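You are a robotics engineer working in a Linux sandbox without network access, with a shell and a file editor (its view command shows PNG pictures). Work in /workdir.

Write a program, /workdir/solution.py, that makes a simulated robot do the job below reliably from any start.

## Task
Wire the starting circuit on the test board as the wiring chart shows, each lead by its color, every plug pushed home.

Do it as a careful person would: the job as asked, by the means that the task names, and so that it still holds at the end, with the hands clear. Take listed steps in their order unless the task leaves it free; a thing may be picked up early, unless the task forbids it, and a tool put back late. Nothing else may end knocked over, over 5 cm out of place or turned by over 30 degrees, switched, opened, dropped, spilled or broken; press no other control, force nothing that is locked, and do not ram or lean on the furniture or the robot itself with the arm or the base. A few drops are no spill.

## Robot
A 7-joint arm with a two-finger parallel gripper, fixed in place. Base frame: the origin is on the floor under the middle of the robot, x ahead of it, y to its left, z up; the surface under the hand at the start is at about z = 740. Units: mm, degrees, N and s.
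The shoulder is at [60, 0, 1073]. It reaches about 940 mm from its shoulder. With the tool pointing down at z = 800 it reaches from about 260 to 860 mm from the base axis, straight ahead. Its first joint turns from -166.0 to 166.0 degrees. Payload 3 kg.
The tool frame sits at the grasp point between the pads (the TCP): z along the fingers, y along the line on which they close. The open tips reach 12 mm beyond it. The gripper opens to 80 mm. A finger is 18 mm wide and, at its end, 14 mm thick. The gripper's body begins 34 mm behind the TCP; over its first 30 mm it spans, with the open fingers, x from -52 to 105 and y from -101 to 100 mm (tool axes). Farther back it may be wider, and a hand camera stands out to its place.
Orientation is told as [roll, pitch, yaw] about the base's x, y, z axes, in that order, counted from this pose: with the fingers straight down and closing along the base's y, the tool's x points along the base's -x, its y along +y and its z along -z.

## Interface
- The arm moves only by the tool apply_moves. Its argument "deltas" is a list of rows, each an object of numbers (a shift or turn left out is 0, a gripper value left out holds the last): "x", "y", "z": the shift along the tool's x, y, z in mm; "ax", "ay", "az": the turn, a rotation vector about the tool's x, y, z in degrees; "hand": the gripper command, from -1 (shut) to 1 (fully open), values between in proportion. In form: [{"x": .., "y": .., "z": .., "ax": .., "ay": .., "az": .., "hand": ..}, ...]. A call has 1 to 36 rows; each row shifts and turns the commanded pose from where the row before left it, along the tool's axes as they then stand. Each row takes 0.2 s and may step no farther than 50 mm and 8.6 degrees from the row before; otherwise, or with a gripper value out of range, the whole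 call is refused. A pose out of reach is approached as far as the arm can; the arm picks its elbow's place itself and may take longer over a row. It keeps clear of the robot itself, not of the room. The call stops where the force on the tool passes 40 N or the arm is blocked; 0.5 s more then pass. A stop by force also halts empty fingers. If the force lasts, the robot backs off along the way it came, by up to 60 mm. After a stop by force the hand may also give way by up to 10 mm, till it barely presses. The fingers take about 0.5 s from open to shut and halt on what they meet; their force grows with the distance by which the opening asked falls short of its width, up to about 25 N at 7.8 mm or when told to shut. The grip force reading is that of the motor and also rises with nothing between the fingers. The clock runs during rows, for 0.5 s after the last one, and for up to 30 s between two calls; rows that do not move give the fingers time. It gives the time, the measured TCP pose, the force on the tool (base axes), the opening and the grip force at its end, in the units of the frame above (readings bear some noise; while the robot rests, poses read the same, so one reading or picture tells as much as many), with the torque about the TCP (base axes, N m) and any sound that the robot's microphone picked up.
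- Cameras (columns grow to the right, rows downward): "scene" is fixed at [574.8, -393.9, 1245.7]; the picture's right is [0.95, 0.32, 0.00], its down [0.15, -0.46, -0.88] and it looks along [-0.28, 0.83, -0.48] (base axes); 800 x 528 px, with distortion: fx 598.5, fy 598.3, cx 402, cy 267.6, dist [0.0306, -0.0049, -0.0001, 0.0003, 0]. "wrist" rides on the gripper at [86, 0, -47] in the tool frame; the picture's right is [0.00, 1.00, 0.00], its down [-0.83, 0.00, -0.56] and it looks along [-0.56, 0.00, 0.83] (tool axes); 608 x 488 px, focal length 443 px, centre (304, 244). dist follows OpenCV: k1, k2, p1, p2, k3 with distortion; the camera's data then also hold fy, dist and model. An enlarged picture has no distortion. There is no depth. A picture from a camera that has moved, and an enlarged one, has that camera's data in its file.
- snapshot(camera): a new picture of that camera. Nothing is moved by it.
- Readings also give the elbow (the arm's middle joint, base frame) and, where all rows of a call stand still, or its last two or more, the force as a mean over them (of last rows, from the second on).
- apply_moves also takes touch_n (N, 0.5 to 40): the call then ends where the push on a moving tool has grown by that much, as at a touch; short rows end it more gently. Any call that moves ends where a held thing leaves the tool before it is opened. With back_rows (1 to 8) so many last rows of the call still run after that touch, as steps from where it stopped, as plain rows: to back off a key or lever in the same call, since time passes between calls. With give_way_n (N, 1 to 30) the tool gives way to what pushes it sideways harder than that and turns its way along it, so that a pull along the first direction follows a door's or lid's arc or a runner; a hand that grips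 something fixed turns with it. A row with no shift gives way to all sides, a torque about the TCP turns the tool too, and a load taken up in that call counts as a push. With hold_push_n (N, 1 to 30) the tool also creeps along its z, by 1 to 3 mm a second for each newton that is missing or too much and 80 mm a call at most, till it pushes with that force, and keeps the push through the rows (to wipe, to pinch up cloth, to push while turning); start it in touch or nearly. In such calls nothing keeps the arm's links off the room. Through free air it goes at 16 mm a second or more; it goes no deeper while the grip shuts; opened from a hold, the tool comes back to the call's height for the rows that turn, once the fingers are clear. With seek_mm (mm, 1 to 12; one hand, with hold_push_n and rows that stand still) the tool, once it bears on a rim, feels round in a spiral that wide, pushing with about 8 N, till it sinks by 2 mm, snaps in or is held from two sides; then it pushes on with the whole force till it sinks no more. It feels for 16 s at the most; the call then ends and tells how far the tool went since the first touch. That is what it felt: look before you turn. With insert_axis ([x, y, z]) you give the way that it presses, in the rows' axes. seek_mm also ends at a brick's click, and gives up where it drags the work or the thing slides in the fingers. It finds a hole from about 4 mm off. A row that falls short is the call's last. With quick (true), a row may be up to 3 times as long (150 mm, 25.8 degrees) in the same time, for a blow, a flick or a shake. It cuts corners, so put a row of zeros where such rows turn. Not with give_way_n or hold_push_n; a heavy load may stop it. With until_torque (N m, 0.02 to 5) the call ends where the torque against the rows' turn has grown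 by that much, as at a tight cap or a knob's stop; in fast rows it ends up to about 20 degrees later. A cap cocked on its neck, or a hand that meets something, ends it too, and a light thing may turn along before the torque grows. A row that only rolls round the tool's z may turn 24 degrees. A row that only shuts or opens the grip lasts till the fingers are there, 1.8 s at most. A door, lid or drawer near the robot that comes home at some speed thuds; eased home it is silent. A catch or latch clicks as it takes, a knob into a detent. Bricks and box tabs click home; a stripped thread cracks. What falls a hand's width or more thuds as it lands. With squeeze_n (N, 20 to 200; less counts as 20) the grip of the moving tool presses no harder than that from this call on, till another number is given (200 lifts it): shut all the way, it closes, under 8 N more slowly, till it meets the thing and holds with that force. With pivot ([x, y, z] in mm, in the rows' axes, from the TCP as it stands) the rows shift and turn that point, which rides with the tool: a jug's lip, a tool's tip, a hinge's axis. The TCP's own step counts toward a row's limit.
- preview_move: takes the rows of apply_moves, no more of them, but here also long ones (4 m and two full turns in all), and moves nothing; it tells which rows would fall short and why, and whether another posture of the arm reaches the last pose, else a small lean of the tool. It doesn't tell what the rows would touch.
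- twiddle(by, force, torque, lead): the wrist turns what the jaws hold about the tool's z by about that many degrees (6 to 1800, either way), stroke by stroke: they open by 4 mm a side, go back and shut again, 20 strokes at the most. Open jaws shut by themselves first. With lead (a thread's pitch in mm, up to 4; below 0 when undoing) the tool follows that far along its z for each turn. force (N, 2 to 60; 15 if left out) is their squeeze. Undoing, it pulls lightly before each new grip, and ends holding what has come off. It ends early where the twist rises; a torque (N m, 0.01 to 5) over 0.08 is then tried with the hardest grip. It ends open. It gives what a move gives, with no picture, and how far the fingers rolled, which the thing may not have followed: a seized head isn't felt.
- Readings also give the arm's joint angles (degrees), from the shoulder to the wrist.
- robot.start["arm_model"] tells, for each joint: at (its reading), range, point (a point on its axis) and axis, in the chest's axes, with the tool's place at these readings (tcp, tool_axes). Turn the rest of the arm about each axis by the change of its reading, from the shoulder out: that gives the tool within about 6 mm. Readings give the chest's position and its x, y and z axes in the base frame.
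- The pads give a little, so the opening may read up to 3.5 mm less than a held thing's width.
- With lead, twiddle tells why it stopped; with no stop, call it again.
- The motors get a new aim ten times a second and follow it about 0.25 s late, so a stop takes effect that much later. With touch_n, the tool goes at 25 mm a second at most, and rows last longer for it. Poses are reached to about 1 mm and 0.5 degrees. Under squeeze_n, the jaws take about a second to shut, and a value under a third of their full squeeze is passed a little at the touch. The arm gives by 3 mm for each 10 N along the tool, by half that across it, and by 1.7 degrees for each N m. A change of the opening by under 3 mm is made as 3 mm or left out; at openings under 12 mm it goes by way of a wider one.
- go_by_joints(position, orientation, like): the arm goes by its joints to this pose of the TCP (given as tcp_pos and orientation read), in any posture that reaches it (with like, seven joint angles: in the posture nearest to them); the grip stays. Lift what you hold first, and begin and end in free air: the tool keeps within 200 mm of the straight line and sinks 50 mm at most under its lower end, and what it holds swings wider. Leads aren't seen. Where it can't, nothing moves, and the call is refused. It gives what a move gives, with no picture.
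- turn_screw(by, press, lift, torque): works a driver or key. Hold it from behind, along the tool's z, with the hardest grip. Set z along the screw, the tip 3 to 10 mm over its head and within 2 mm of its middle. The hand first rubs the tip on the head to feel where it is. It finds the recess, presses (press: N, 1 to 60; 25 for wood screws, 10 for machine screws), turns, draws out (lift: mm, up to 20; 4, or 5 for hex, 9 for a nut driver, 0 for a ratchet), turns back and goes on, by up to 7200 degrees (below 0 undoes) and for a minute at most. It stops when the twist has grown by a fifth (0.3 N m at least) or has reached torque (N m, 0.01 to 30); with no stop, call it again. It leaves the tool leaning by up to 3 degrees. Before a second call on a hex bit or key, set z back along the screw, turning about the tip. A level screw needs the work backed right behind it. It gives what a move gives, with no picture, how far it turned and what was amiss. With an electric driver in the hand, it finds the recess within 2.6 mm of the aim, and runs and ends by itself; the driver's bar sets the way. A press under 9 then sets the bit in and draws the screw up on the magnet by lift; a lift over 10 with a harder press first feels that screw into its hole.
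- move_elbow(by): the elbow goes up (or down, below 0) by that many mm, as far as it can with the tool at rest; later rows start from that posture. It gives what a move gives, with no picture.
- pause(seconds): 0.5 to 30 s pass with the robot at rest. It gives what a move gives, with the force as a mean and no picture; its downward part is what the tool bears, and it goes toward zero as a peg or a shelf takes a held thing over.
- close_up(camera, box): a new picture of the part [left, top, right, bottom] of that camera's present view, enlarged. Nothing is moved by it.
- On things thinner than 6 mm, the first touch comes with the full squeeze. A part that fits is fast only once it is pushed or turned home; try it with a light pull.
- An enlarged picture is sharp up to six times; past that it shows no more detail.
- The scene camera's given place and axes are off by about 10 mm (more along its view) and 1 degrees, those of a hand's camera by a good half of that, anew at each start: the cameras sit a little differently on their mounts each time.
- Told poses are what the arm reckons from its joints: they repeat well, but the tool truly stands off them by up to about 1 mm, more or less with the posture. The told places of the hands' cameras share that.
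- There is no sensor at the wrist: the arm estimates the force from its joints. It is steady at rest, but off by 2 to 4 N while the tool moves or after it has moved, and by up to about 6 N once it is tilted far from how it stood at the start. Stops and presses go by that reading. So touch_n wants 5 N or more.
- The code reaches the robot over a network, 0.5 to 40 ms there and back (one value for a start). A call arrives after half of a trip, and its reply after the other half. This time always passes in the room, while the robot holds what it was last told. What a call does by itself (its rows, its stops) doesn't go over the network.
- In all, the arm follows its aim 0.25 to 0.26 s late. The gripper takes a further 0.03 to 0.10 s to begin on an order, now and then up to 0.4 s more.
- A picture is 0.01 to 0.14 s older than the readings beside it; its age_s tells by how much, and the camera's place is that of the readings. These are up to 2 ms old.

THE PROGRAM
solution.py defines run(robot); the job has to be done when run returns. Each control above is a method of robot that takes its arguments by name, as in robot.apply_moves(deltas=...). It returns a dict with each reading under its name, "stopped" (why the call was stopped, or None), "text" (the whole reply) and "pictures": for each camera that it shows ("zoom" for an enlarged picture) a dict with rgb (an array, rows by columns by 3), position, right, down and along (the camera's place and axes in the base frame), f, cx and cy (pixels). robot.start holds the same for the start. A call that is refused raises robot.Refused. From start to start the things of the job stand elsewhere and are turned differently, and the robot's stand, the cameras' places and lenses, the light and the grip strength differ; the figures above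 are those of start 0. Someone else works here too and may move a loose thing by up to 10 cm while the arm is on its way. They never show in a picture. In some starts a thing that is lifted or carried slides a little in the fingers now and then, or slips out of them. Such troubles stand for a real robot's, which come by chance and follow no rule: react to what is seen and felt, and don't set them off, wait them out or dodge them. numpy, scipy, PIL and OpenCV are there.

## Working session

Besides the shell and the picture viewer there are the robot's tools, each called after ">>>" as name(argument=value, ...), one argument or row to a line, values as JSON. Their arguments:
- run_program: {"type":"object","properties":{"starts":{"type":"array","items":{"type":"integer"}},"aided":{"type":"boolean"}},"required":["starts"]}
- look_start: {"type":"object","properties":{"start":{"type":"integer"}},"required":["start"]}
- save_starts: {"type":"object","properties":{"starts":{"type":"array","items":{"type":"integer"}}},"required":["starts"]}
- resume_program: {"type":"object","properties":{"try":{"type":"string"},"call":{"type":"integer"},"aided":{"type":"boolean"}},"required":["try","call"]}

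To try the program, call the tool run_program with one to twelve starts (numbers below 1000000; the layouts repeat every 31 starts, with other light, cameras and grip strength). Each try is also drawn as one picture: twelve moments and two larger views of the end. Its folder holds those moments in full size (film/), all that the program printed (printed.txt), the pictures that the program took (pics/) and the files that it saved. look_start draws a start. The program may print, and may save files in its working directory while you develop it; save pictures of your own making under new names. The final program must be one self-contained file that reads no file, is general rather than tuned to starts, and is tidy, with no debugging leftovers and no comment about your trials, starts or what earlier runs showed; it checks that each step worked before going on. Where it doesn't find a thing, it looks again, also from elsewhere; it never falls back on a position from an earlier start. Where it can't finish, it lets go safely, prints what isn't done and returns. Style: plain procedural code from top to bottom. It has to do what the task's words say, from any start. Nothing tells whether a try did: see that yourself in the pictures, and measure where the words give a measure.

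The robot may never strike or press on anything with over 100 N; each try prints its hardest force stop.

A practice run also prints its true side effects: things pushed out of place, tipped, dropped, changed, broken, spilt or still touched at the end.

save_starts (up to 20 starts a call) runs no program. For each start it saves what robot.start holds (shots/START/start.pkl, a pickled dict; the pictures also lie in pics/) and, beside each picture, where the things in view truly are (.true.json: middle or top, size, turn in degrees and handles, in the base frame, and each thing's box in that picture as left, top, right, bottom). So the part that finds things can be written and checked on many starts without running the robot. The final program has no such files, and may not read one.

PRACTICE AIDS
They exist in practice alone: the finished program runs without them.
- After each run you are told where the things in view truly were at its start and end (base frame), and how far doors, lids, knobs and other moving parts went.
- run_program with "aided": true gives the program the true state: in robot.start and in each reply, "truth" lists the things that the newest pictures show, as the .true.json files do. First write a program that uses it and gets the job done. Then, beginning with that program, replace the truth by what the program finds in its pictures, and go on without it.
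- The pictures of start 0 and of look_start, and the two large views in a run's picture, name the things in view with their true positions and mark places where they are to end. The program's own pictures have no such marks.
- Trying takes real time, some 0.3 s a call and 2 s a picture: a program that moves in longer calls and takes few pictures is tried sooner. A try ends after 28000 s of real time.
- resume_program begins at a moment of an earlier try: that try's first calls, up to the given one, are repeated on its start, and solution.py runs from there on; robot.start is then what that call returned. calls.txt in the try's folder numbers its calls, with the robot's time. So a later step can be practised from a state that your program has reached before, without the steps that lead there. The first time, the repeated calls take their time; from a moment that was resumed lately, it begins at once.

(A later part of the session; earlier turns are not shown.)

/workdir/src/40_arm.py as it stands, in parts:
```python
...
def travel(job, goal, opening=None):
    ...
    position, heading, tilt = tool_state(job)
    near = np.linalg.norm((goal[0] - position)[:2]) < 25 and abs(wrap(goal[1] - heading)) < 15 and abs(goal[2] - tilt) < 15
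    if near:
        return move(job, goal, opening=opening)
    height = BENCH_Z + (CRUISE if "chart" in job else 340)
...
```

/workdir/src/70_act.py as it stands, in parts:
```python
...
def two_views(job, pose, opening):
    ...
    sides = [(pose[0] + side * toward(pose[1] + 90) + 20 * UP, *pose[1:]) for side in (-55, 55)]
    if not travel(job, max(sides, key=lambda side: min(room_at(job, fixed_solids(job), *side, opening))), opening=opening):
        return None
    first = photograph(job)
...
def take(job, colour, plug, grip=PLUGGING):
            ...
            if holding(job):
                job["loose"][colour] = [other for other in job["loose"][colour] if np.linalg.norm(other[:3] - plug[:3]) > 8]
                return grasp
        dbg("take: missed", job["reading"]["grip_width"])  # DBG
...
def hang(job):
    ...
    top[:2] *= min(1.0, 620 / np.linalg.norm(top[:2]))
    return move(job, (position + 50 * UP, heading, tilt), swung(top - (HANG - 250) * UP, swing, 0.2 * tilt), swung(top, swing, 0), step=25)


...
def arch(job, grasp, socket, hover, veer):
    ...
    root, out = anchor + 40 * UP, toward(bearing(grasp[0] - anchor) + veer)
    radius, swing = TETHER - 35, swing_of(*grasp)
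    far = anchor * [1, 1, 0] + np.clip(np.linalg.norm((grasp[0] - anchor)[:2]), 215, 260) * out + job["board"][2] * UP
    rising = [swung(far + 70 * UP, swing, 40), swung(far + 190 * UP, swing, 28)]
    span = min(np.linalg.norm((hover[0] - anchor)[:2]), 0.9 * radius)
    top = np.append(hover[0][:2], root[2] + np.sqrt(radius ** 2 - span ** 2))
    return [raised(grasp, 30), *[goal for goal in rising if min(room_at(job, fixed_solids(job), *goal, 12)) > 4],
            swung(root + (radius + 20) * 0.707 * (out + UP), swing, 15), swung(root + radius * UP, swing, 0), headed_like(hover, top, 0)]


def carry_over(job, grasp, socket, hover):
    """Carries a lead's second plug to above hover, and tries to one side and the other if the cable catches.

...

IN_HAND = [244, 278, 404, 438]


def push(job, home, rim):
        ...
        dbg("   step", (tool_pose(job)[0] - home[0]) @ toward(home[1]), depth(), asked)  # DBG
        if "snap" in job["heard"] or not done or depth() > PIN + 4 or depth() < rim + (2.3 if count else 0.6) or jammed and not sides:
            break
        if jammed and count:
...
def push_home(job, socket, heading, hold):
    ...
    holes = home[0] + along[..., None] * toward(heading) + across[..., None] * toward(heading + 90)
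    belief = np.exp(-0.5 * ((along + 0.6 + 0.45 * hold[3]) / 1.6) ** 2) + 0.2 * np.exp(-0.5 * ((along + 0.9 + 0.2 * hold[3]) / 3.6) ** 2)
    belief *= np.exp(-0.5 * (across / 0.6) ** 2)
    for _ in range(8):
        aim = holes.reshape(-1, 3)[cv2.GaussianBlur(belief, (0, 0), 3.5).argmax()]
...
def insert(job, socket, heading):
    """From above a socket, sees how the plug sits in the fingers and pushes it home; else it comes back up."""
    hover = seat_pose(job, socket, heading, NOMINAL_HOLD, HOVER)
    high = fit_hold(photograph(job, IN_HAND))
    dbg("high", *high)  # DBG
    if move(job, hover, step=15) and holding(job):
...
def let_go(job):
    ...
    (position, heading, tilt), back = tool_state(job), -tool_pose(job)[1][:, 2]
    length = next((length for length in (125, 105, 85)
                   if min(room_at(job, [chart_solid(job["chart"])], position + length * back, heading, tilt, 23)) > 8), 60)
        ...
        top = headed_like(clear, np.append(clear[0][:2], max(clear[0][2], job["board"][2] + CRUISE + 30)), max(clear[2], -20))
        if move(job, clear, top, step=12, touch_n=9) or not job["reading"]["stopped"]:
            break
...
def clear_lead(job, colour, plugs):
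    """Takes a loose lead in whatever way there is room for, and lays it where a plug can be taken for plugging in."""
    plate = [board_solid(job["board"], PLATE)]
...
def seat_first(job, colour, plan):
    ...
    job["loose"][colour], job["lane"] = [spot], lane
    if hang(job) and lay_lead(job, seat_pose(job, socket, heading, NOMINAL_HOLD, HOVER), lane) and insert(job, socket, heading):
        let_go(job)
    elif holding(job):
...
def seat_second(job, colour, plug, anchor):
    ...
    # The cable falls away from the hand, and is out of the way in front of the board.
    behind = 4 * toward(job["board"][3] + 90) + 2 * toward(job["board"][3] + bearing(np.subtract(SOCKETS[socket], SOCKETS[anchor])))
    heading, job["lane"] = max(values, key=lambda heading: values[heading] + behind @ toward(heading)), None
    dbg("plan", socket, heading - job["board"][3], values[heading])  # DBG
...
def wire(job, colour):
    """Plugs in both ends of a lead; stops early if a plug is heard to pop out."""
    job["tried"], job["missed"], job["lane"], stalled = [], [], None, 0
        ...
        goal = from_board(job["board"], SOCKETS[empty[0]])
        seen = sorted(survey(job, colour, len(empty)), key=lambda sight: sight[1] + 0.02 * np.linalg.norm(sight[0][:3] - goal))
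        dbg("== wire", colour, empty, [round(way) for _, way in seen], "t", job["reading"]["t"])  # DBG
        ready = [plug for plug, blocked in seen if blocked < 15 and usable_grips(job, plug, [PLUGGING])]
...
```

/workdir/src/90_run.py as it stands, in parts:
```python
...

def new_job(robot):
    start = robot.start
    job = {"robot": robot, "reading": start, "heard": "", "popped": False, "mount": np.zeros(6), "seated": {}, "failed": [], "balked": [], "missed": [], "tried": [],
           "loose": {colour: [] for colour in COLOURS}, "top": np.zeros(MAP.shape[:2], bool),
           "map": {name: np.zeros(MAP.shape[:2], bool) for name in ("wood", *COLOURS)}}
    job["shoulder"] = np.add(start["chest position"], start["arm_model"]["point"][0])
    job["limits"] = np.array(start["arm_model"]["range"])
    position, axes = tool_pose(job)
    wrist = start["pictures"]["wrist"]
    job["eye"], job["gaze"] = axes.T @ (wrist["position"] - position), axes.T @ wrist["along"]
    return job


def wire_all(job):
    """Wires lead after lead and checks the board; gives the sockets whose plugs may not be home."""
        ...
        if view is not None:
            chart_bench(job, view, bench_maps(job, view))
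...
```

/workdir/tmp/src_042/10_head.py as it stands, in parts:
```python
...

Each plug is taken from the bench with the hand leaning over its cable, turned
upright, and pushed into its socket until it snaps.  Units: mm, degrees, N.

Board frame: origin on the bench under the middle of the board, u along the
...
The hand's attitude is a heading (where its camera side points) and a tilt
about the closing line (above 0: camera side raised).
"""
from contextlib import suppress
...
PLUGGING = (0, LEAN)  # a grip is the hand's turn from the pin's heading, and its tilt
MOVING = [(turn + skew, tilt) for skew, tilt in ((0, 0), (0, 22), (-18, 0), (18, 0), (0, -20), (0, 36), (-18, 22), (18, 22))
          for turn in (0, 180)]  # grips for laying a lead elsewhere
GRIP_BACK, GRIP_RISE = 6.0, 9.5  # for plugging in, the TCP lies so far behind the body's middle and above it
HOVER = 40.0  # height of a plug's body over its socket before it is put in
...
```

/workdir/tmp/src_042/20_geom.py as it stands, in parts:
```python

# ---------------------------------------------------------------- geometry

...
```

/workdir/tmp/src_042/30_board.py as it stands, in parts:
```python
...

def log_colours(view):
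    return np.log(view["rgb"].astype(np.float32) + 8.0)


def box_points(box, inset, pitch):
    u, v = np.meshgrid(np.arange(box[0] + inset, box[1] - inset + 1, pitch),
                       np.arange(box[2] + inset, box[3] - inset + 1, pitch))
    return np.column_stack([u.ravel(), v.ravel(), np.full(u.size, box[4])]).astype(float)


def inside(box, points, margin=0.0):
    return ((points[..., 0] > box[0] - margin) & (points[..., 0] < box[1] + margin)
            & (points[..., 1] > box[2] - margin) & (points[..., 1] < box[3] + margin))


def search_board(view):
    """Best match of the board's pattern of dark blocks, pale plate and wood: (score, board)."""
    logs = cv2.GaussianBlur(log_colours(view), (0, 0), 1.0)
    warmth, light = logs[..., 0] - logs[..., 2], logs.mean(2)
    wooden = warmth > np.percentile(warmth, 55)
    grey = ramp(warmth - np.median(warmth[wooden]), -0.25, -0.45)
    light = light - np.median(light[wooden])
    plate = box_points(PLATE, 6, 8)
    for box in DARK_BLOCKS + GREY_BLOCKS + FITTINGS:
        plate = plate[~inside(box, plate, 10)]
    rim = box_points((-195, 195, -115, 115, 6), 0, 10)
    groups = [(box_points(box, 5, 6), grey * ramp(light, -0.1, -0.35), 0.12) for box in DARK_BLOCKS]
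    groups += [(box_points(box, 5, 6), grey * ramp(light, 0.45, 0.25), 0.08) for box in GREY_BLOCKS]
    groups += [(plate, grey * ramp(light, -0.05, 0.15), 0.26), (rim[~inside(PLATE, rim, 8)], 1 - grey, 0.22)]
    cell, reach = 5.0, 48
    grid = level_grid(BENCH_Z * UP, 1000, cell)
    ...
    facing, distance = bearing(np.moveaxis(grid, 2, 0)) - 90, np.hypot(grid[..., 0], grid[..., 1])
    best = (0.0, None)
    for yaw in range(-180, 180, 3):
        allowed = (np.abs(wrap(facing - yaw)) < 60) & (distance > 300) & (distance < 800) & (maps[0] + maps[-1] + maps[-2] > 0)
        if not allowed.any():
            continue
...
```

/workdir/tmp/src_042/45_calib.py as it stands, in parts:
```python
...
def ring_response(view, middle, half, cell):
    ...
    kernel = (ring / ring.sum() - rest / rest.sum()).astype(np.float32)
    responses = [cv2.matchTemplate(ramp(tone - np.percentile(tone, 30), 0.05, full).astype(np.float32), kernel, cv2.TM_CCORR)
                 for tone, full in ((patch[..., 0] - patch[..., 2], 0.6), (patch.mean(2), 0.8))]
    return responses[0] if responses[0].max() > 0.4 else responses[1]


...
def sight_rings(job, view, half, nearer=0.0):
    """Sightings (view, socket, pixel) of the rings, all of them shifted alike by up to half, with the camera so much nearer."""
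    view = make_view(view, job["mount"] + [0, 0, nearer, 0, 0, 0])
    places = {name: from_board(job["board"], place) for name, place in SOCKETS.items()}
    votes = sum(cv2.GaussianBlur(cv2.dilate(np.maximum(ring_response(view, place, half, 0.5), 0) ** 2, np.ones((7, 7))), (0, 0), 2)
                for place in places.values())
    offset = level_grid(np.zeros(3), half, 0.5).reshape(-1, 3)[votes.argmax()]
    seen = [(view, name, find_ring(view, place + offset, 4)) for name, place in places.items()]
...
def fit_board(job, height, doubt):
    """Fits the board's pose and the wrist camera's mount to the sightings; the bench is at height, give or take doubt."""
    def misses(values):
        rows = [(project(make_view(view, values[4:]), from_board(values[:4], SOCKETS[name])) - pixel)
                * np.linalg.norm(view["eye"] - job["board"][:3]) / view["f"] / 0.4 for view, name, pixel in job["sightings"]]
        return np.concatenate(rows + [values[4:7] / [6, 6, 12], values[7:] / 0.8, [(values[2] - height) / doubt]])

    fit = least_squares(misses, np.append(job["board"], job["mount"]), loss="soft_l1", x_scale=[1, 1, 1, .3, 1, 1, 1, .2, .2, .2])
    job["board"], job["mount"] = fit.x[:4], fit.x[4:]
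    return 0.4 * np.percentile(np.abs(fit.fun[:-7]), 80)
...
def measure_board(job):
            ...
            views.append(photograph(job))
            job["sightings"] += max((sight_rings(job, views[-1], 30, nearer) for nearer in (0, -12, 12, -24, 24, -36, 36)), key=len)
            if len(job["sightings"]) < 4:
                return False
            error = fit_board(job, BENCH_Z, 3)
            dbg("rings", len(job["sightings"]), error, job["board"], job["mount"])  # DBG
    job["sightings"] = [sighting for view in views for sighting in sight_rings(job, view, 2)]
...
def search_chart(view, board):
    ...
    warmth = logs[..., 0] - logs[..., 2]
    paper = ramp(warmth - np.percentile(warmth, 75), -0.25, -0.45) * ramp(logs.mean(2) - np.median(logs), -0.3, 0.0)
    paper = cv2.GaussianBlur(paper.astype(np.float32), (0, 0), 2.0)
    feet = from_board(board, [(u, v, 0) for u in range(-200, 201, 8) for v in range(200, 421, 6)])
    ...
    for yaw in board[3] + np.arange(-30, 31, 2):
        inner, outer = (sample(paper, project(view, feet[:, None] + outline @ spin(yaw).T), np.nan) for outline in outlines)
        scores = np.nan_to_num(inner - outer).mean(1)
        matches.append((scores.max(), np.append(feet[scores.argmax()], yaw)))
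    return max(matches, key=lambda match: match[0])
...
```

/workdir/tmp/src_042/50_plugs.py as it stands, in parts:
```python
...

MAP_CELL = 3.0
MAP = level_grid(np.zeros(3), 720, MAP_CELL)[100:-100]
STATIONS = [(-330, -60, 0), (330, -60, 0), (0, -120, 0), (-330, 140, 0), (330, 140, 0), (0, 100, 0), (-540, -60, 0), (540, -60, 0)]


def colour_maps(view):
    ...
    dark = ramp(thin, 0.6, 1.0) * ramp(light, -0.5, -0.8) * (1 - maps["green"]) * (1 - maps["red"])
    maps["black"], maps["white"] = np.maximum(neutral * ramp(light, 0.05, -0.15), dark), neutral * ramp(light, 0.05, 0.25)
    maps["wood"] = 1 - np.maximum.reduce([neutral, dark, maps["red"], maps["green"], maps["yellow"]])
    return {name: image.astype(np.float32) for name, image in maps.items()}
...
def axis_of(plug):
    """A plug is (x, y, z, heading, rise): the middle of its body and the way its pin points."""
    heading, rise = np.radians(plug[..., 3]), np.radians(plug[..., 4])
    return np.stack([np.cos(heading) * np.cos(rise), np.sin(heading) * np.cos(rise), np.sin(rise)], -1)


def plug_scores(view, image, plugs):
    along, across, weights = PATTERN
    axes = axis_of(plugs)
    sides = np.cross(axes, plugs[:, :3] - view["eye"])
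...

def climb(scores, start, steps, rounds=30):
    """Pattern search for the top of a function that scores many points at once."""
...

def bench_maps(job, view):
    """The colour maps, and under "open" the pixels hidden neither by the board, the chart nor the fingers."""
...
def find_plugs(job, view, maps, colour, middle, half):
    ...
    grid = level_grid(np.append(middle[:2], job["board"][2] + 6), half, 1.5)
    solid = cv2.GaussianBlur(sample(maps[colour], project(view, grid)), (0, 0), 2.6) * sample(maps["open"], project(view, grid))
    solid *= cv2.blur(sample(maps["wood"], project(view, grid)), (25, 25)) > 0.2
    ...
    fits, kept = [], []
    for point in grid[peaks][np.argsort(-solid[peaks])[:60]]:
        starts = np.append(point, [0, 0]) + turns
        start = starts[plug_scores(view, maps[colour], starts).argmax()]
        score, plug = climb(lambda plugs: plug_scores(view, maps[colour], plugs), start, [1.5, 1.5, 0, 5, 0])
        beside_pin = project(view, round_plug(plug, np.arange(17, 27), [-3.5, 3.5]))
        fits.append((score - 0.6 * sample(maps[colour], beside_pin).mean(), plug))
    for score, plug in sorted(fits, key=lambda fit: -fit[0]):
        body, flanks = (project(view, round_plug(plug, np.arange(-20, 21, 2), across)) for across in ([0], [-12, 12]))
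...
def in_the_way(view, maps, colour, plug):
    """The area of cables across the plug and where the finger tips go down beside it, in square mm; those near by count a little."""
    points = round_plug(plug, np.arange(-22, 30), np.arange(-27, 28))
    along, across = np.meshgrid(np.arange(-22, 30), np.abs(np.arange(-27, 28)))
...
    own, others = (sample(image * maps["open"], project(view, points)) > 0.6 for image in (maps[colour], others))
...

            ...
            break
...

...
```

```bash
cd /workdir && cp -r src tmp/src_043pre && cat > tmp/e1.py <<'EOF'
import sys; sys.path.insert(0,'.')
from ed import *
f='src/10_head.py'
between(f,'MOVING = [','GRIP_BACK,','''MOVING = [(turn + skew, tilt)  # grips for laying a lead elsewhere
          for skew, tilt in ((0, 0), (0, 22), (-18, 0), (18, 0), (0, -20), (0, 36), (-18, 22), (18, 22))
          for turn in (0, 180)]
''')
sub(f,'''Each plug is taken from the bench with the hand leaning over its cable, turned
upright, and pushed into its socket until it snaps.  Units: mm, degrees, N.
''','''The wrist camera measures the board and reads the wiring chart.  Each plug is taken
from the bench with the hand leaning over its cable, turned upright, and pushed into
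its socket until it snaps.  At the end every plug is looked at, and pressed or put in
again if it is not home.  Units: mm, degrees, N.
''')
sub(f,'''about the closing line (above 0: camera side raised).
''','''about the closing line (above 0: camera side raised).  A goal or pose of the hand
is (position, heading, tilt).
''')
f='src/30_board.py'
sub(f,'''    best = (0.0, None)
''','''    in_reach = (distance > 300) & (distance < 800) & (maps[0] + maps[-1] + maps[-2] > 0)
    best = (0.0, None)
''')
sub(f,'''< 60) & (distance > 300) & (distance < 800) & (maps[0] + maps[-1] + maps[-2] > 0)
''','''< 60) & in_reach
''')
f='src/40_arm.py'
sub(f,'''    near = np.linalg.norm((goal[0] - position)[:2]) < 25 and abs(wrap(goal[1] - heading)) < 15 and abs(goal[2] - tilt) < 15
    if near:
''','''    if np.linalg.norm((goal[0] - position)[:2]) < 25 and max(abs(wrap(goal[1] - heading)), abs(goal[2] - tilt)) < 15:
''')
f='src/45_calib.py'
sub(f,'''    responses = [cv2.matchTemplate(ramp(tone - np.percentile(tone, 30), 0.05, full).astype(np.float32), kernel, cv2.TM_CCORR)
                 for tone, full in ((patch[..., 0] - patch[..., 2], 0.6), (patch.mean(2), 0.8))]
    return responses[0] if responses[0].max() > 0.4 else responses[1]
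''','''    tones = [ramp(tone - np.percentile(tone, 30), 0.05, full).astype(np.float32)
             for tone, full in ((patch[..., 0] - patch[..., 2], 0.6), (patch.mean(2), 0.8))]
    brass, glare = (cv2.matchTemplate(tone, kernel, cv2.TM_CCORR) for tone in tones)
    return brass if brass.max() > 0.4 else glare
''')
sub(f,'''"""Sightings (view, socket, pixel) of the rings, all of them shifted alike by up to half, with the camera so much nearer."""''','''"""Sightings (view, socket, pixel) of the rings, all shifted alike by up to half, with the camera so much nearer."""''')
sub(f,'''    votes = sum(cv2.GaussianBlur(cv2.dilate(np.maximum(ring_response(view, place, half, 0.5), 0) ** 2, np.ones((7, 7))), (0, 0), 2)
                for place in places.values())
''','''    responses = [np.maximum(ring_response(view, place, half, 0.5), 0) ** 2 for place in places.values()]
    votes = sum(cv2.GaussianBlur(cv2.dilate(response, np.ones((7, 7))), (0, 0), 2) for response in responses)
''')
sub(f,'''"""Fits the board's pose and the wrist camera's mount to the sightings; the bench is at height, give or take doubt."""''','''"""Fits the board's pose and the wrist camera's mount to the sightings; gives the error that is left.

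    The bench is taken to be at height, give or take doubt.
    """''')
sub(f,'''                * np.linalg.norm(view["eye"] - job["board"][:3]) / view["f"] / 0.4 for view, name, pixel in job["sightings"]]
''','''                * np.linalg.norm(view["eye"] - job["board"][:3]) / view["f"] / 0.4
                for view, name, pixel in job["sightings"]]
''')
sub(f,'''loss="soft_l1", x_scale=''','''loss="soft_l1",
                        x_scale=''')
sub(f,'''            job["sightings"] += max((sight_rings(job, views[-1], 30, nearer) for nearer in (0, -12, 12, -24, 24, -36, 36)), key=len)
''','''            choices = [sight_rings(job, views[-1], 30, nearer) for nearer in (0, -12, 12, -24, 24, -36, 36)]
            job["sightings"] += max(choices, key=len)
''')
sub(f,'''            error = fit_board(job, BENCH_Z, 3)
            dbg("rings", len(job["sightings"]), error, job''','''            fit_board(job, BENCH_Z, 3)
            dbg("rings", len(job["sightings"]), job''')
sub(f,'''    paper = ramp(warmth - np.percentile(warmth, 75), -0.25, -0.45) * ramp(logs.mean(2) - np.median(logs), -0.3, 0.0)
''','''    paper = ramp(warmth - np.percentile(warmth, 75), -0.25, -0.45) * ramp(logs.mean(2) - np.median(logs), -0.3, 0.0)
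''')
sub(f,'''        inner, outer = (sample(paper, project(view, feet[:, None] + outline @ spin(yaw).T), np.nan) for outline in outlines)
''','''        inner, outer = (sample(paper, project(view, feet[:, None] + outline @ spin(yaw).T), np.nan)
                        for outline in outlines)
''')
f='src/50_plugs.py'
sub(f,'''STATIONS = [(-330, -60, 0), (330, -60, 0), (0, -120, 0), (-330, 140, 0), (330, 140, 0), (0, 100, 0), (-540, -60, 0), (540, -60, 0)]''','''STATIONS = [(-330, -60, 0), (330, -60, 0), (0, -120, 0), (-330, 140, 0), (330, 140, 0), (0, 100, 0),
            (-540, -60, 0), (540, -60, 0)]''')
sub(f,'''MAP_CELL = 3.0
''','''# The map of the bench is a grid in the board frame; the stations are the places that the camera looks at.
MAP_CELL = 3.0
''')
sub(f,'''    maps["black"], maps["white"] = np.maximum(neutral * ramp(light, 0.05, -0.15), dark), neutral * ramp(light, 0.05, 0.25)
''','''    maps["black"] = np.maximum(neutral * ramp(light, 0.05, -0.15), dark)
    maps["white"] = neutral * ramp(light, 0.05, 0.25)
''')
sub(f,'''    heading, rise = np.radians(plug[..., 3]), np.radians(plug[..., 4])
    return np.stack([np.cos(heading) * np.cos(rise), np.sin(heading) * np.cos(rise), np.sin(rise)], -1)''','''    heading, slope = np.radians(plug[..., 3]), np.radians(plug[..., 4])
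    return np.stack([np.cos(heading) * np.cos(slope), np.sin(heading) * np.cos(slope), np.sin(slope)], -1)''')
sub(f,'(x, y, z, heading, rise)','(x, y, z, heading, slope)')
between(f,'''    solid = cv2.GaussianBlur(sample(maps[colour]''','''    for point in grid[peaks]''','''    pixels = project(view, grid)
    solid = cv2.GaussianBlur(sample(maps[colour], pixels), (0, 0), 2.6) * sample(maps["open"], pixels)
    solid *= cv2.blur(sample(maps["wood"], pixels), (25, 25)) > 0.2
    peaks = (solid > 0.62) & (solid == cv2.dilate(solid, np.ones((9, 9))))
    turns = np.array([[*(slide * toward(heading)), heading, 0]
                      for heading in range(0, 360, 12) for slide in (-6, -3, 0, 3, 6)])
    matches, kept = [], []
''')
sub(f,'        fits.append((score - 0.6','        matches.append((score - 0.6')
sub(f,'sorted(fits, key=lambda fit: -fit[0])','sorted(matches, key=lambda match: -match[0])')
sub(f,'''"""The area of cables across the plug and where the finger tips go down beside it, in square mm; those near by count a little."""
    points = round_plug(plug, np.arange(-22, 30), np.arange(-27, 28))''','''"""The area of cables across the plug and where the finger tips go down beside it; those near by count a little."""
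    pixels = project(view, round_plug(plug, np.arange(-22, 30), np.arange(-27, 28)))''')
sub(f,'''    others = np.maximum.reduce([maps[name] for name in COLOURS if name != colour and {name, colour} != {"black", "white"}])
    own, others = (sample(image * maps["open"], project(view, points)) > 0.6 for image in (maps[colour], others))
''','''    others = [maps[name] for name in COLOURS if name != colour and {name, colour} != {"black", "white"}]
    own, others = (sample(image * maps["open"], pixels) > 0.6 for image in (maps[colour], np.maximum.reduce(others)))
''')
sub(f,'def chart_bench(','def map_bench(');sub(f,'in chart_bench(','in map_bench(');sub('src/90_run.py','chart_bench(','map_bench(')
sub(f,'''        unseen = [old for old in job["loose"][colour] if all(np.linalg.norm(old[:3] - new[:3]) > 11 for new in plugs)
                  and''','''        unseen = [old for old in job["loose"][colour] if all(np.linalg.norm(old[:3] - new[:3]) > 11 for new in plugs)
                  and''')
between(f,'def fit_plug(views, plug):',None,'''def fit_plug(views, plug):
    """A plug's pose, with its height and slope, from its outline in two close views: (score, plug)."""
    along, across, out_along, out_across, on_side, on_end = plug_outline()
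    images = [cv2.GaussianBlur(-np.diff(log_colours(view), axis=2), (0, 0), 0.7) for view in views]

    def scores(plugs):
        axes, total = axis_of(plugs), 0.0
        for view, image in zip(views, images):
            rays = plugs[:, :3] - view["eye"]
            sides = np.cross(axes, rays)
            slant = np.abs((axes * rays).sum(1)) / np.linalg.norm(sides, axis=1)
            sides /= np.linalg.norm(sides, axis=1, keepdims=True)
            half = 1.5 + 4.5 * (np.abs(sides[:, 2]) + np.sqrt(1 - sides[:, 2] ** 2))
            points = (plugs[:, None, :3] + (along + 4.5 * np.outer(slant, on_end))[..., None] * axes[:, None]
                      + (across + np.outer(half, on_side))[..., None] * sides[:, None])
            normals = out_along[:, None] * axes[:, None] + out_across[:, None] * sides[:, None]
            step = edge_steps(view, image, points, normals, 0.6)
            steps = np.where(along > 14, np.maximum(step @ [0.3, 1.0], 0), np.linalg.norm(step, axis=2))
            total = total + np.sqrt(steps).mean(1)
        return total / len(views)

    sight = (views[-1]["eye"] - plug[:3]) / (views[-1]["eye"][2] - plug[2])
    starts = np.array([[*(plug[:3] + lift * sight + slide * toward(plug[3])), plug[3] + turn, slope]
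                       for lift in range(-2, 15, 2) for slide in (-2, -1, 0, 1, 2)
                       for turn in (-2, 0, 2) for slope in range(-30, 21, 5)])
    return climb_best(scores, starts, 3, [0.4, 0.4, 1, 1, 2.5])


def fit_cable(job, views, colour, stretch):
    """A level stretch of cable, given like a plug, from two close views: (score, stretch)."""
    images = [cv2.GaussianBlur(bench_maps(job, view)[colour], (0, 0), 1.5) for view in views]

    def scores(stretches):
        axes = axis_of(stretches)[:, None]
        line = stretches[:, None, :3] + np.arange(-12, 13, 2.0)[:, None] * axes
        return np.min([sum(weight * sample(image, project(view, line + across * np.cross(axes, UP))).mean(1)
                           for across, weight in ((-1, 0.5), (1, 0.5), (-5, -0.5), (5, -0.5)))
                       for view, image in zip(views, images)], axis=0)

    starts = np.array([[*(stretch[:3] + across * toward(stretch[3] + 90) + lift * UP), stretch[3] + turn, 0]
                       for across in range(-12, 13) for lift in range(-4, 21, 3) for turn in range(-24, 25, 6)])
    return climb_best(scores, starts, 1, [0.5, 0.5, 1.5, 3, 0])
''')
sub(f,'''        start = starts[plug_scores(view, maps[colour], starts).argmax()]
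        score, plug = climb(lambda plugs: plug_scores(view, maps[colour], plugs), start, [1.5, 1.5, 0, 5, 0])
''','''        score, plug = climb_best(lambda plugs: plug_scores(view, maps[colour], plugs), starts, 1, [1.5, 1.5, 0, 5, 0])
''')
between(f,'def climb(scores','def bench_maps(','')
sub(f,'''    return seen



''','''    return seen


''')
sub(f,'def plug_scores(view, image, plugs):\n','def plug_scores(view, image, plugs):\n    """How well each of the plugs matches a colour map."""\n')
g='src/20_geom.py'
s=open(g).read().rstrip('\n')+'''


def log_colours(view):
    return np.log(view["rgb"].astype(np.float32) + 8.0)


def edge_steps(view, image, points, normals, gap):
    """By how much the image differs between gap inside and gap outside each point of an outline."""
    return sample(image, project(view, points - gap * normals)) - sample(image, project(view, points + gap * normals))


def climb(scores, start, steps, rounds):
    """Pattern search for the top of a function that scores many points at once: (score, point)."""
    moves = np.stack(np.meshgrid(*[[0, -step, step] if step else [0] for step in steps]), -1).reshape(-1, len(steps))
    best, size = np.array(start, float), 1.0
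    for _ in range(rounds):
        values = scores(best + size * moves)
        best = best + size * moves[values.argmax()]
        size *= 0.5 if values.argmax() == 0 else 1.0
        if size < 0.05:
            break
    return float(values.max()), best


def climb_best(scores, starts, count, steps, rounds=30):
    """The highest top reached from the count best of the starts."""
    chosen = starts[np.argsort(-scores(starts), kind="stable")[:count]]
    return max((climb(scores, start, steps, rounds) for start in chosen), key=lambda top: top[0])
'''
open(g,'w').write(s.replace('- geometry','- geometry and pictures'))
between('src/30_board.py','def log_colours','def box_points','')
f='src/55_hold.py'
sub(f,'''    return (np.stack([along * cos - near * sin, across, along * sin + near * cos], -1) + PADS) @ attitude(0, LEAN)''','''    return (np.stack([along * cos - near * sin, across, along * sin + near * cos], -1) + PADS) @ attitude(0, LEAN)''')
sub(f,'''    rows += [(PIN - 2 + 2 * np.cos(a), 2 * np.sin(a), 0, np.cos(a), np.sin(a)) for a in np.radians(np.arange(5, 96, 10))]''','''    rows += [(PIN - 2 + 2 * cos, 2 * sin, 0, cos, sin) for cos, sin, _ in map(toward, range(5, 96, 10))]''')
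between(f,'    def best_of(holds, gap):',None,'''    def best_of(holds, gap):
        def placed(points):
            return held_points(holds, points) @ axes.T + position

        root, tip = np.moveaxis(placed(np.array([(0, 0, 0), (PIN, 0, 0)])), 1, 0)
        face_shows = (((view["eye"] - root) * (tip - root)).sum(1) > 0)[:, None, None]
        points, normals = (np.where(face_shows, shown, hidden) for hidden, shown in zip(*outlines))
        steps = edge_steps(view, image, placed(points), placed(points + normals) - placed(points), gap)
        scores = np.sqrt(np.minimum(np.linalg.norm(steps, axis=2) / (0.2 + 1.33 * gap), 1.0)).mean(1)
        scores += 0.005 * np.minimum(holds[:, 3], 0)
        return scores.max(), holds[scores.argmax()]

    slid = [(along, across, 0, 0) for along in np.arange(-9, 10, 0.2) for across in np.arange(-2, 2.1, 0.2)]
    straight = best_of(NOMINAL_HOLD + slid, 0.35)
    tipped = [(along, across, 0, pitch) for along in np.arange(-2.5, 2.6, 0.12) for across in (-0.1, 0, 0.1)
              for pitch in range(-16, 23, 2)]
    pitched = best_of(straight[1] + tipped, 0.15)
    return pitched if pitched[0] > 0.875 else (min(straight[0], 0.875), straight[1])
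''')
f='src/80_check.py'
sub(f,'''        swing = wrap(job["board"][3] + side - bearing(job["board"]) - 180, 45)
        goals = (viewpoint(job, from_board(job["board"], [0, 0, 50]), 310, swing, tilt) for tilt in (-15, -8, 0))''','''        swing = wrap(job["board"][3] + side - bearing(job["board"]) - 180, 45)
        goals = (viewpoint(job, from_board(job["board"], [0, 0, 50]), 310, swing, tilt) for tilt in (-15, -8, 0))''')
sub(f,'''"""Points on the ends of an upright plug's body and on its sides as eye sees them, and their outward directions."""''','''"""Points on the outline of an upright plug's body as eye sees it, and their outward directions."""''')
between(f,'''            points, normals = np.moveaxis([standing''','''def press(''','''            outlines = np.array([standing_outline(view["eye"], foot, yaw) for yaw in yaws])
            points, normals = outlines[which, 0], outlines[which, 1]
            points += poses[:, None, :3] + (points[..., 2:] - foot[2]) / BODY * (poses[:, None, 4:] @ np.eye(3)[:2])
            steps = np.linalg.norm(edge_steps(view, image, points, normals, 0.35), axis=2)
            total += np.sqrt(np.minimum(steps / 0.6, 1.0)).mean(1) / len(views)
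        return total

    leans = [(0, 0)] + [0.9 * toward(turn)[:2] for turn in range(0, 360, 60)]
    levels = [np.array([(0, 0, height, yaw, *lean) for yaw in range(0, 90, 6) for lean in leans])
              for height in np.arange(-1, 12, 0.5)]
    starts = np.array([poses[scores(poses).argmax()] for poses in levels])
    score, pose = climb_best(scores, starts, 4, [0.3, 0.3, 0.3, 3, 0.4, 0.4], 8)
    return score, pose[2], pose[3]


''')
sub(f,'''        fingers, hand, margin = np.min([room_at(job, solids, top, heading + turn, 0.0, 24) for turn in {0, twist}], axis=0)
''','''        rooms = [room_at(job, solids, top, heading + turn, 0.0, 24) for turn in {0, twist}]
        fingers, hand, margin = np.min(rooms, axis=0)
''')
sub(f,'''    heading, twist = max(((yaw + turn, twist) for turn in range(0, 360, 6) for twist in twists), key=lambda option: value(*option))
''','''    options = [(yaw + turn, twist) for turn in range(0, 360, 6) for twist in twists]
    heading, twist = max(options, key=lambda option: value(*option))
''')
sub(f,'''if views else (0.0, 0.0, 0.0) for name''','''if views else (0.0, 0.0, 0.0)
                for name''')
f='src/90_run.py'
between(f,'''    job = {"robot"''','''    job["shoulder"]''','''    job = {
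        "robot": robot, "reading": start,
        "heard": "", "popped": False,  # sounds since the last push began; whether a plug was heard to come out
        "mount": np.zeros(6),  # correction to the wrist camera's place
        "map": {name: np.zeros(MAP.shape[:2], bool) for name in ("wood", *COLOURS)},
        "top": np.zeros(MAP.shape[:2], bool),  # cells of the map where the bench top has been seen
        "loose": {colour: [] for colour in COLOURS},  # plugs on the bench
        "seated": {},  # filled sockets, each with the hand's heading there
        "balked": [], "failed": [],  # headings and lanes that did not work, each with its socket
        "missed": [], "tried": [], "lane": None,  # for the lead at hand: missed grips, spots used, and its lane
    }
''')
sub(f,'def new_job(robot):\n','def new_job(robot):\n    """What is known of the robot and the room; the board, the chart and the circuit are added once found."""\n')
EOF
python tmp/e1.py; python final.py;  grep -n -v "# DBG$" src/*.py | grep -v 15_dbg | awk -F: '{l=$0; sub(/^[^:]*:[^:]*:/,"",l); if (length(l)>120) print $0}' | grep -v -e 60_plan -e 70_act
```

```text
unused top: []
undefined in move {'step', 'opening'}
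1657 lines; 25 over 120
src/90_run.py:57:        print("Not done. Empty sockets:", ", ".join(empty) or "none", "- plugs that may not be home:", ", ".join(doubtful) or "none")
```

```bash
cd /workdir && cat > tmp/e2.py <<'EOF'
import sys; sys.path.insert(0,'.')
from ed import *
f='src/60_plan.py'
sub(f,"no farther than the plug's rise asks","no farther than the plug's slope asks")
sub(f,'''    own = np.linalg.norm((from_board(job["board"], MAP) - plug[:3] + 12 * toward(plug[3]))[..., :2], axis=2) < 40
''','''    own = np.linalg.norm((from_board(job["board"], MAP) - plug[:3] + 12 * toward(plug[3]))[..., :2], axis=2) < 40
''')
sub(f,'''"""Where a plug that is moved to each spot comes to rest: its cable takes back half of a stretch and most of a turn."""''','''"""Where a plug laid at each spot comes to rest: its cable takes back half of a stretch and most of a turn."""''')
between(f,'def plan_shift(','def plan_laying(','''def plan_shift(job, plug, socket):
    """For the free plug of a lead seated in socket: a grip, and a spot where it could be taken for plugging in."""
    solids, anchor = fixed_solids(job) + loose_solids(job, plug), from_board(job["board"], SOCKETS[socket])
    grips, spots = usable_grips(job, plug, MOVING, -1.0), free_spots(job, plug)
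    away, sprung = spots[:, :3] - anchor, sprung_back(spots, plug, anchor)
    bend = np.abs(wrap(spots[:, 3] - bearing(away.T)))
    others = np.maximum.reduce([job["map"][colour] for colour, ends in job["circuit"].items() if socket not in ends])
    cost = np.linalg.norm(spots[:, :3] - plug[:3], axis=1) + 1.2 * np.abs(wrap(spots[:, 3] - plug[3]))
    cost += 1.5 * np.maximum(bend - 45, 0)
    cost += 150 * sum(np.linalg.norm(spots[:, :3] - old, axis=1) < 25 for old in job["tried"])
    cost += 8 * np.maximum(40 - map_at(job, distances_within(~others), sprung[:, :3]), 0)
    order = np.argsort(cost)
    order = order[(np.linalg.norm(away, axis=1) + 0.4 * bend < TETHER + 45)[order]]
    for spare, spare_after in ((10.0, 4.0), (3.0, 0.0), (3.0, None)) if grips else ():
        for spot, rest in zip(spots[order[:1200]], sprung[order[:1200]]):
            if ((spare_after is None or fits(job, solids, grasp_of(job, rest), spare_after))
                    and fits(job, solids, grasp_of(job, spot), spare)):
                for grip in grips[:4]:
                    grasp, place = grasp_of(job, plug, grip), grasp_of(job, spot, squared(grip))
                    if abs(swing_of(*place) - swing_of(*grasp)) < 200 and fits(job, solids, place):
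                        return grip, spot
    return None


''')
between(f,'    cost = (0.3 * np.linalg.norm(spots','    cost += 150 * sum(np.linalg.norm(spots[:, :3] - old, axis=1) < 40','''    cost = 0.3 * np.linalg.norm(spots[:, :3] - near, axis=1)
    cost += 6 * np.maximum(110 - map_at(job, edge_distances(job), lines).min(1), 0)
    cost += 8 * np.maximum(50 - map_at(job, room, lines), 0).mean(1)
    cost += 1000 * inside(PLATE, to_board(job["board"], lines), 50).any(1)
    cost += 5 * np.maximum(120 - distance_to([chart_solid(job["chart"])], lines[:, -1]), 0)
''')
sub(f,'''12) and fits(job, solids, place, 5) and posture(job, *landing)[1] > 5:''','''12) and fits(job, solids, place, 5)
                and posture(job, *landing)[1] > 5):''')
sub(f,'''        if fits(job, solids, grasp_of(job, spots[index]), 12)''','''        if (fits(job, solids, grasp_of(job, spots[index]), 12)''')
sub(f,'''            options.append((value - abs(np.linalg.norm(ahead) - 60) / 40, np.append(point, [heading + 180 * (ahead @ toward(heading) < 0), 0])))
''','''            stretch = np.append(point, [heading + 180 * (ahead @ toward(heading) < 0), 0])
            options.append((value - abs(np.linalg.norm(ahead) - 60) / 40, stretch))
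''')
sub(f,'''def lane_spot(job, socket, lane, distance):
''','''def lane_spot(job, socket, lane, distance):
    """A plug on the bench that points away from a socket, in the direction lane."""
''')
sub(f,'''    return headed_like(hover, np.append(hover[0][:2], job["board"][2] + HANG) + (LANE + 45) * toward(lane) + 60 * toward(hover[1]), 0.0)
''','''    above = np.append(hover[0][:2], job["board"][2] + HANG)
    return headed_like(hover, above + (LANE + 45) * toward(lane) + 60 * toward(hover[1]), 0.0)
''')
between(f,'    others = dict(job, seated=[*job["seated"], socket]','    standing = ','''    later = dict(job, seated=[*job["seated"], socket], loose={**job["loose"], colour: []})
    solids = fixed_solids(later) + loose_solids(later, np.zeros(5))
''')
between(f,'        if edge < 30 or inside','        clutter = ','''        if (edge < 30 or inside(PLATE, to_board(job["board"], strip), 5).any()
                or distance_to([chart_solid(job["chart"])], strip[15]).min() < 110):
            continue
        grasps = [grasp_of(job, lane_spot(job, socket, lane, LANE + off)) for off in (-30, 0, 20)]
        _, hand, margin = np.mean([np.clip(room_at(job, solids, *grasp, 27), -5, 20) for grasp in grasps], axis=0)
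''')
between(f,'            options += [(value + min(room, 13)',None,'''            worth = min(room, 13) + 0.2 * room + min(later, 12)
            options += [(worth + value + 0.12 * min(abs(wrap(heading - lane)), 90), first, heading, lane)
                        for lane, value in lanes.items()]
    for _, socket, heading, lane in sorted(options, reverse=True):
        if posture(job, *landing_pose(job, seat_pose(job, socket, heading, NOMINAL_HOLD), lane))[1] > 5:
            return socket, heading, lane
    return None
''')
f='src/70_act.py'
sub(f,'''    if not travel(job, max(sides, key=lambda side: min(room_at(job, fixed_solids(job), *side, opening))), opening=opening):
''','''    side = max(sides, key=lambda side: min(room_at(job, fixed_solids(job), *side, opening)))
    if not travel(job, side, opening=opening):
''')
sub(f,'''                job["loose"][colour] = [other for other in job["loose"][colour] if np.linalg.norm(other[:3] - plug[:3]) > 8]
''','''                job["loose"][colour] = [old for old in job["loose"][colour] if np.linalg.norm(old[:3] - plug[:3]) > 8]
''')
sub(f,'''    return move(job, (position + 50 * UP, heading, tilt), swung(top - (HANG - 250) * UP, swing, 0.2 * tilt), swung(top, swing, 0), step=25)
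''','''    midway = swung(top - (HANG - 250) * UP, swing, 0.2 * tilt)
    return move(job, (position + 50 * UP, heading, tilt), midway, swung(top, swing, 0), step=25)
''')
between(f,'    radius, swing = TETHER - 35','def carry_over','''    radius, swing = TETHER - 35, swing_of(*grasp)
    far = np.append(anchor[:2], job["board"][2]) + np.clip(np.linalg.norm((grasp[0] - anchor)[:2]), 215, 260) * out
    rising = [swung(far + 70 * UP, swing, 40), swung(far + 190 * UP, swing, 28)]
    span = min(np.linalg.norm((hover[0] - anchor)[:2]), 0.9 * radius)
    top = np.append(hover[0][:2], root[2] + np.sqrt(radius ** 2 - span ** 2))
    return [raised(grasp, 30), *[goal for goal in rising if min(room_at(job, fixed_solids(job), *goal, 12)) > 4],
            swung(root + (radius + 20) * 0.707 * (out + UP), swing, 15), swung(root + radius * UP, swing, 0),
            headed_like(hover, top, 0)]


''')
sub(f,'IN_HAND = [244, 278, 404, 438]\n','IN_HAND = [244, 278, 404, 438]  # the part of the wrist picture that shows a held plug\n')
sub(f,'''        if "snap" in job["heard"] or not done or depth() > PIN + 4 or depth() < rim + (2.3 if count else 0.6) or jammed and not sides:
''','''        on_rim = depth() < rim + (2.3 if count else 0.6)
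        if "snap" in job["heard"] or not done or depth() > PIN + 4 or on_rim or jammed and not sides:
''')
sub(f,'''    belief = np.exp(-0.5 * ((along + 0.6 + 0.45 * hold[3]) / 1.6) ** 2) + 0.2 * np.exp(-0.5 * ((along + 0.9 + 0.2 * hold[3]) / 3.6) ** 2)
''','''    belief = np.exp(-0.5 * ((along + 0.6 + 0.45 * hold[3]) / 1.6) ** 2)
    belief += 0.2 * np.exp(-0.5 * ((along + 0.9 + 0.2 * hold[3]) / 3.6) ** 2)
''')
between(f,'    length = next((length for length in (125','        if move(job, clear, top, step=12','''    chart = [chart_solid(job["chart"])]
    length = next((length for length in (125, 105, 85)
                   if min(room_at(job, chart, position + length * back, heading, tilt, 23)) > 8), 60)
    swing, clear = swing_of(position, heading, tilt), (position + length * back, heading, tilt)
    for away, aside in ((80, 0), (60, 50), (60, -50), (20, 0)):
        height = max(clear[0][2], job["board"][2] + CRUISE + 30)
        top = headed_like(clear, np.append(clear[0][:2], height), max(clear[2], -20))
''')
sub(f,'''"""Takes a loose lead in whatever way there is room for, and lays it where a plug can be taken for plugging in."""''','''"""Takes a loose lead in any way there is room for, and lays it where a plug can be taken for plugging in."""''')
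sub(f,'''    if hang(job) and lay_lead(job, seat_pose(job, socket, heading, NOMINAL_HOLD, HOVER), lane) and insert(job, socket, heading):
''','''    hover = seat_pose(job, socket, heading, NOMINAL_HOLD, HOVER)
    if hang(job) and lay_lead(job, hover, lane) and insert(job, socket, heading):
''')
sub(f,'''    behind = 4 * toward(job["board"][3] + 90) + 2 * toward(job["board"][3] + bearing(np.subtract(SOCKETS[socket], SOCKETS[anchor])))
''','''    onward = bearing(np.subtract(SOCKETS[socket], SOCKETS[anchor]))
    behind = 4 * toward(job["board"][3] + 90) + 2 * toward(job["board"][3] + onward)
''')
sub(f,'''        seen = sorted(survey(job, colour, len(empty)), key=lambda sight: sight[1] + 0.02 * np.linalg.norm(sight[0][:3] - goal))
''','''        seen = survey(job, colour, len(empty))
        seen.sort(key=lambda sight: sight[1] + 0.02 * np.linalg.norm(sight[0][:3] - goal))
''')
sub(f,'''"""Plugs in both ends of a lead; stops early if a plug is heard to pop out."""''','''"""Plugs in both ends of a lead, looking afresh before each step; stops early if a plug is heard to pop out."""''')
EOF
python tmp/e2.py; python final.py; awk 'length>120 {print FNR": "$0}' solution.py
```

```text
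unused top: []
undefined in move {'opening', 'step'}
1679 lines; 1 over 120
1676:         print("Not done. Empty sockets:", ", ".join(empty) or "none", "- plugs that may not be home:", ", ".join(doubtful) or "none")
```

```bash
cd /workdir && ls && wc -l src/*.py solution.py && cat final.py && cat src/90_run.py
```

```text
ba0.py
base.py
chk.py
ed.py
exp.py
final.py
ins.py
jams.py
kin0.py
kin1.py
last.py
last4.py
lg.sh
mkres.py
off.py
ortho0.py
pics
res.py
runs
sc.py
shots
solution.py
src
start0
t_6.py
t_7.py
t_8.py
t_board.py
t_cable.py
t_cal.py
t_chart.py
t_chart2.py
t_check2.py
t_chk.py
t_close.py
t_close2.py
t_close3.py
t_col.py
t_false.py
t_fit.py
t_head.py
t_hold.py
t_hold2.py
t_hold3.py
t_hold4.py
t_hold5.py
t_ik.py
t_lay.py
t_map.py
t_order.py
t_plug.py
t_prev.py
t_sw.py
tmp
tools.py
tr.sh
truth.py
    60 src/10_head.py
    40 src/15_dbg.py
   107 src/20_geom.py
    49 src/30_board.py
   285 src/40_arm.py
   146 src/45_calib.py
   198 src/50_plugs.py
    52 src/55_hold.py
   234 src/60_plan.py
   410 src/70_act.py
   115 src/80_check.py
    59 src/90_run.py
  1678 solution.py
  3433 total
# final.py : solution.py without the debugging lines
import glob,re,ast
s=''.join(open(f).read().strip('\n')+'\n\n\n' for f in sorted(glob.glob('src/*.py')) if 'dbg' not in f)
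s='\n'.join(l for l in s.split('\n') if not l.endswith('# DBG')).rstrip('\n')+'\n'
assert 'dbg' not in s.lower()
t=ast.parse(s)
used={n.id for n in ast.walk(t) if isinstance(n,ast.Name) and isinstance(n.ctx,ast.Load)}
top=[n.name for n in t.body if isinstance(n,ast.FunctionDef)]+[x.id for n in t.body if isinstance(n,ast.Assign) for g in n.targets for x in ast.walk(g) if isinstance(x,ast.Name)]+[a.asname or a.name for n in t.body if isinstance(n,(ast.Import,ast.ImportFrom)) for a in n.names]
print('unused top:',[n for n in top if n not in used and n!='run'])
import builtins
for f in t.body:
    if isinstance(f,ast.FunctionDef):
        st={n.id for n in ast.walk(f) if isinstance(n,ast.Name) and isinstance(n.ctx,ast.Store)}|{a.arg for n in ast.walk(f) if isinstance(n,(ast.FunctionDef,ast.Lambda)) for a in n.args.args+[x for x in (n.args.vararg,n.args.kwarg) if x]}|{n.name for n in ast.walk(f) if isinstance(n,ast.FunctionDef) and n is not f}
        ld={n.id for n in ast.walk(f) if isinstance(n,ast.Name) and isinstance(n.ctx,ast.Load)}
        if st-ld-{'_'}: print('unused in',f.name,st-ld-{'_'})
        if ld-st-set(top)-set(dir(builtins)): print('undefined in',f.name,ld-st-set(top)-set(dir(builtins)))
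        if st&set(top): print('shadows in',f.name,st&set(top))
open('solution.py','w').write(s)
print(len(s.split('\n')),'lines;',sum(len(l)>120 for l in s.split('\n')),'over 120')

# ---------------------------------------------------------------- the job

def new_job(robot):
    """What is known of the robot and the room; the board, the chart and the circuit are added once found."""
    start = robot.start
    job = {
        "robot": robot, "reading": start,
        "heard": "", "popped": False,  # sounds since the last push began; whether a plug was heard to come out
        "mount": np.zeros(6),  # correction to the wrist camera's place
        "map": {name: np.zeros(MAP.shape[:2], bool) for name in ("wood", *COLOURS)},
        "top": np.zeros(MAP.shape[:2], bool),  # cells of the map where the bench top has been seen
        "loose": {colour: [] for colour in COLOURS},  # plugs on the bench
        "seated": {},  # filled sockets, each with the hand's heading there
        "balked": [], "failed": [],  # headings and lanes that did not work, each with its socket
        "missed": [], "tried": [], "lane": None,  # for the lead at hand: missed grips, spots used, and its lane
    }
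    job["shoulder"] = np.add(start["chest position"], start["arm_model"]["point"][0])
    job["limits"] = np.array(start["arm_model"]["range"])
    position, axes = tool_pose(job)
    wrist = start["pictures"]["wrist"]
    job["eye"], job["gaze"] = axes.T @ (wrist["position"] - position), axes.T @ wrist["along"]
    return job


def wire_all(job):
    """Wires lead after lead and checks the board; gives the sockets whose plugs may not be home."""
    for station in from_board(job["board"], STATIONS[:3]):
        view = look_down(job, station, 450)
        if view is not None:
            map_bench(job, view, bench_maps(job, view))
    failures, doubtful = dict.fromkeys(COLOURS, 0), None
    for _ in range(20):
        todo = [colour for colour in job["circuit"] if empty_sockets(job, colour) and failures[colour] < 3]
        if todo and not job["popped"]:
            colour, doubtful = min(todo, key=failures.get), None
            wire(job, colour)
            failures[colour] += bool(empty_sockets(job, colour)) and not job["popped"]
        elif doubtful is None or job["popped"]:
            doubtful = check_board(job)
        else:
            break
    return list(job["seated"]) if doubtful is None else doubtful


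def run(robot):
    job = new_job(robot)
    if not (locate_board(job) and locate_chart(job)):
        print("Nothing is wired: the board or the chart was not found.")
        return
    doubtful = wire_all(job)
    state = tool_state(job)
    rise(job, headed_like(state, np.append(state[0][:2], job["board"][2] + 340), 0.0))
    dbg_scene(job, "end")  # DBG
    empty = [name for name in SOCKETS if name not in job["seated"]]
    if empty or doubtful:
        print("Not done. Empty sockets:", ", ".join(empty) or "none", "- plugs that may not be home:", ", ".join(doubtful) or "none")
    else:
        print("All five leads are wired and every plug is home.")
```

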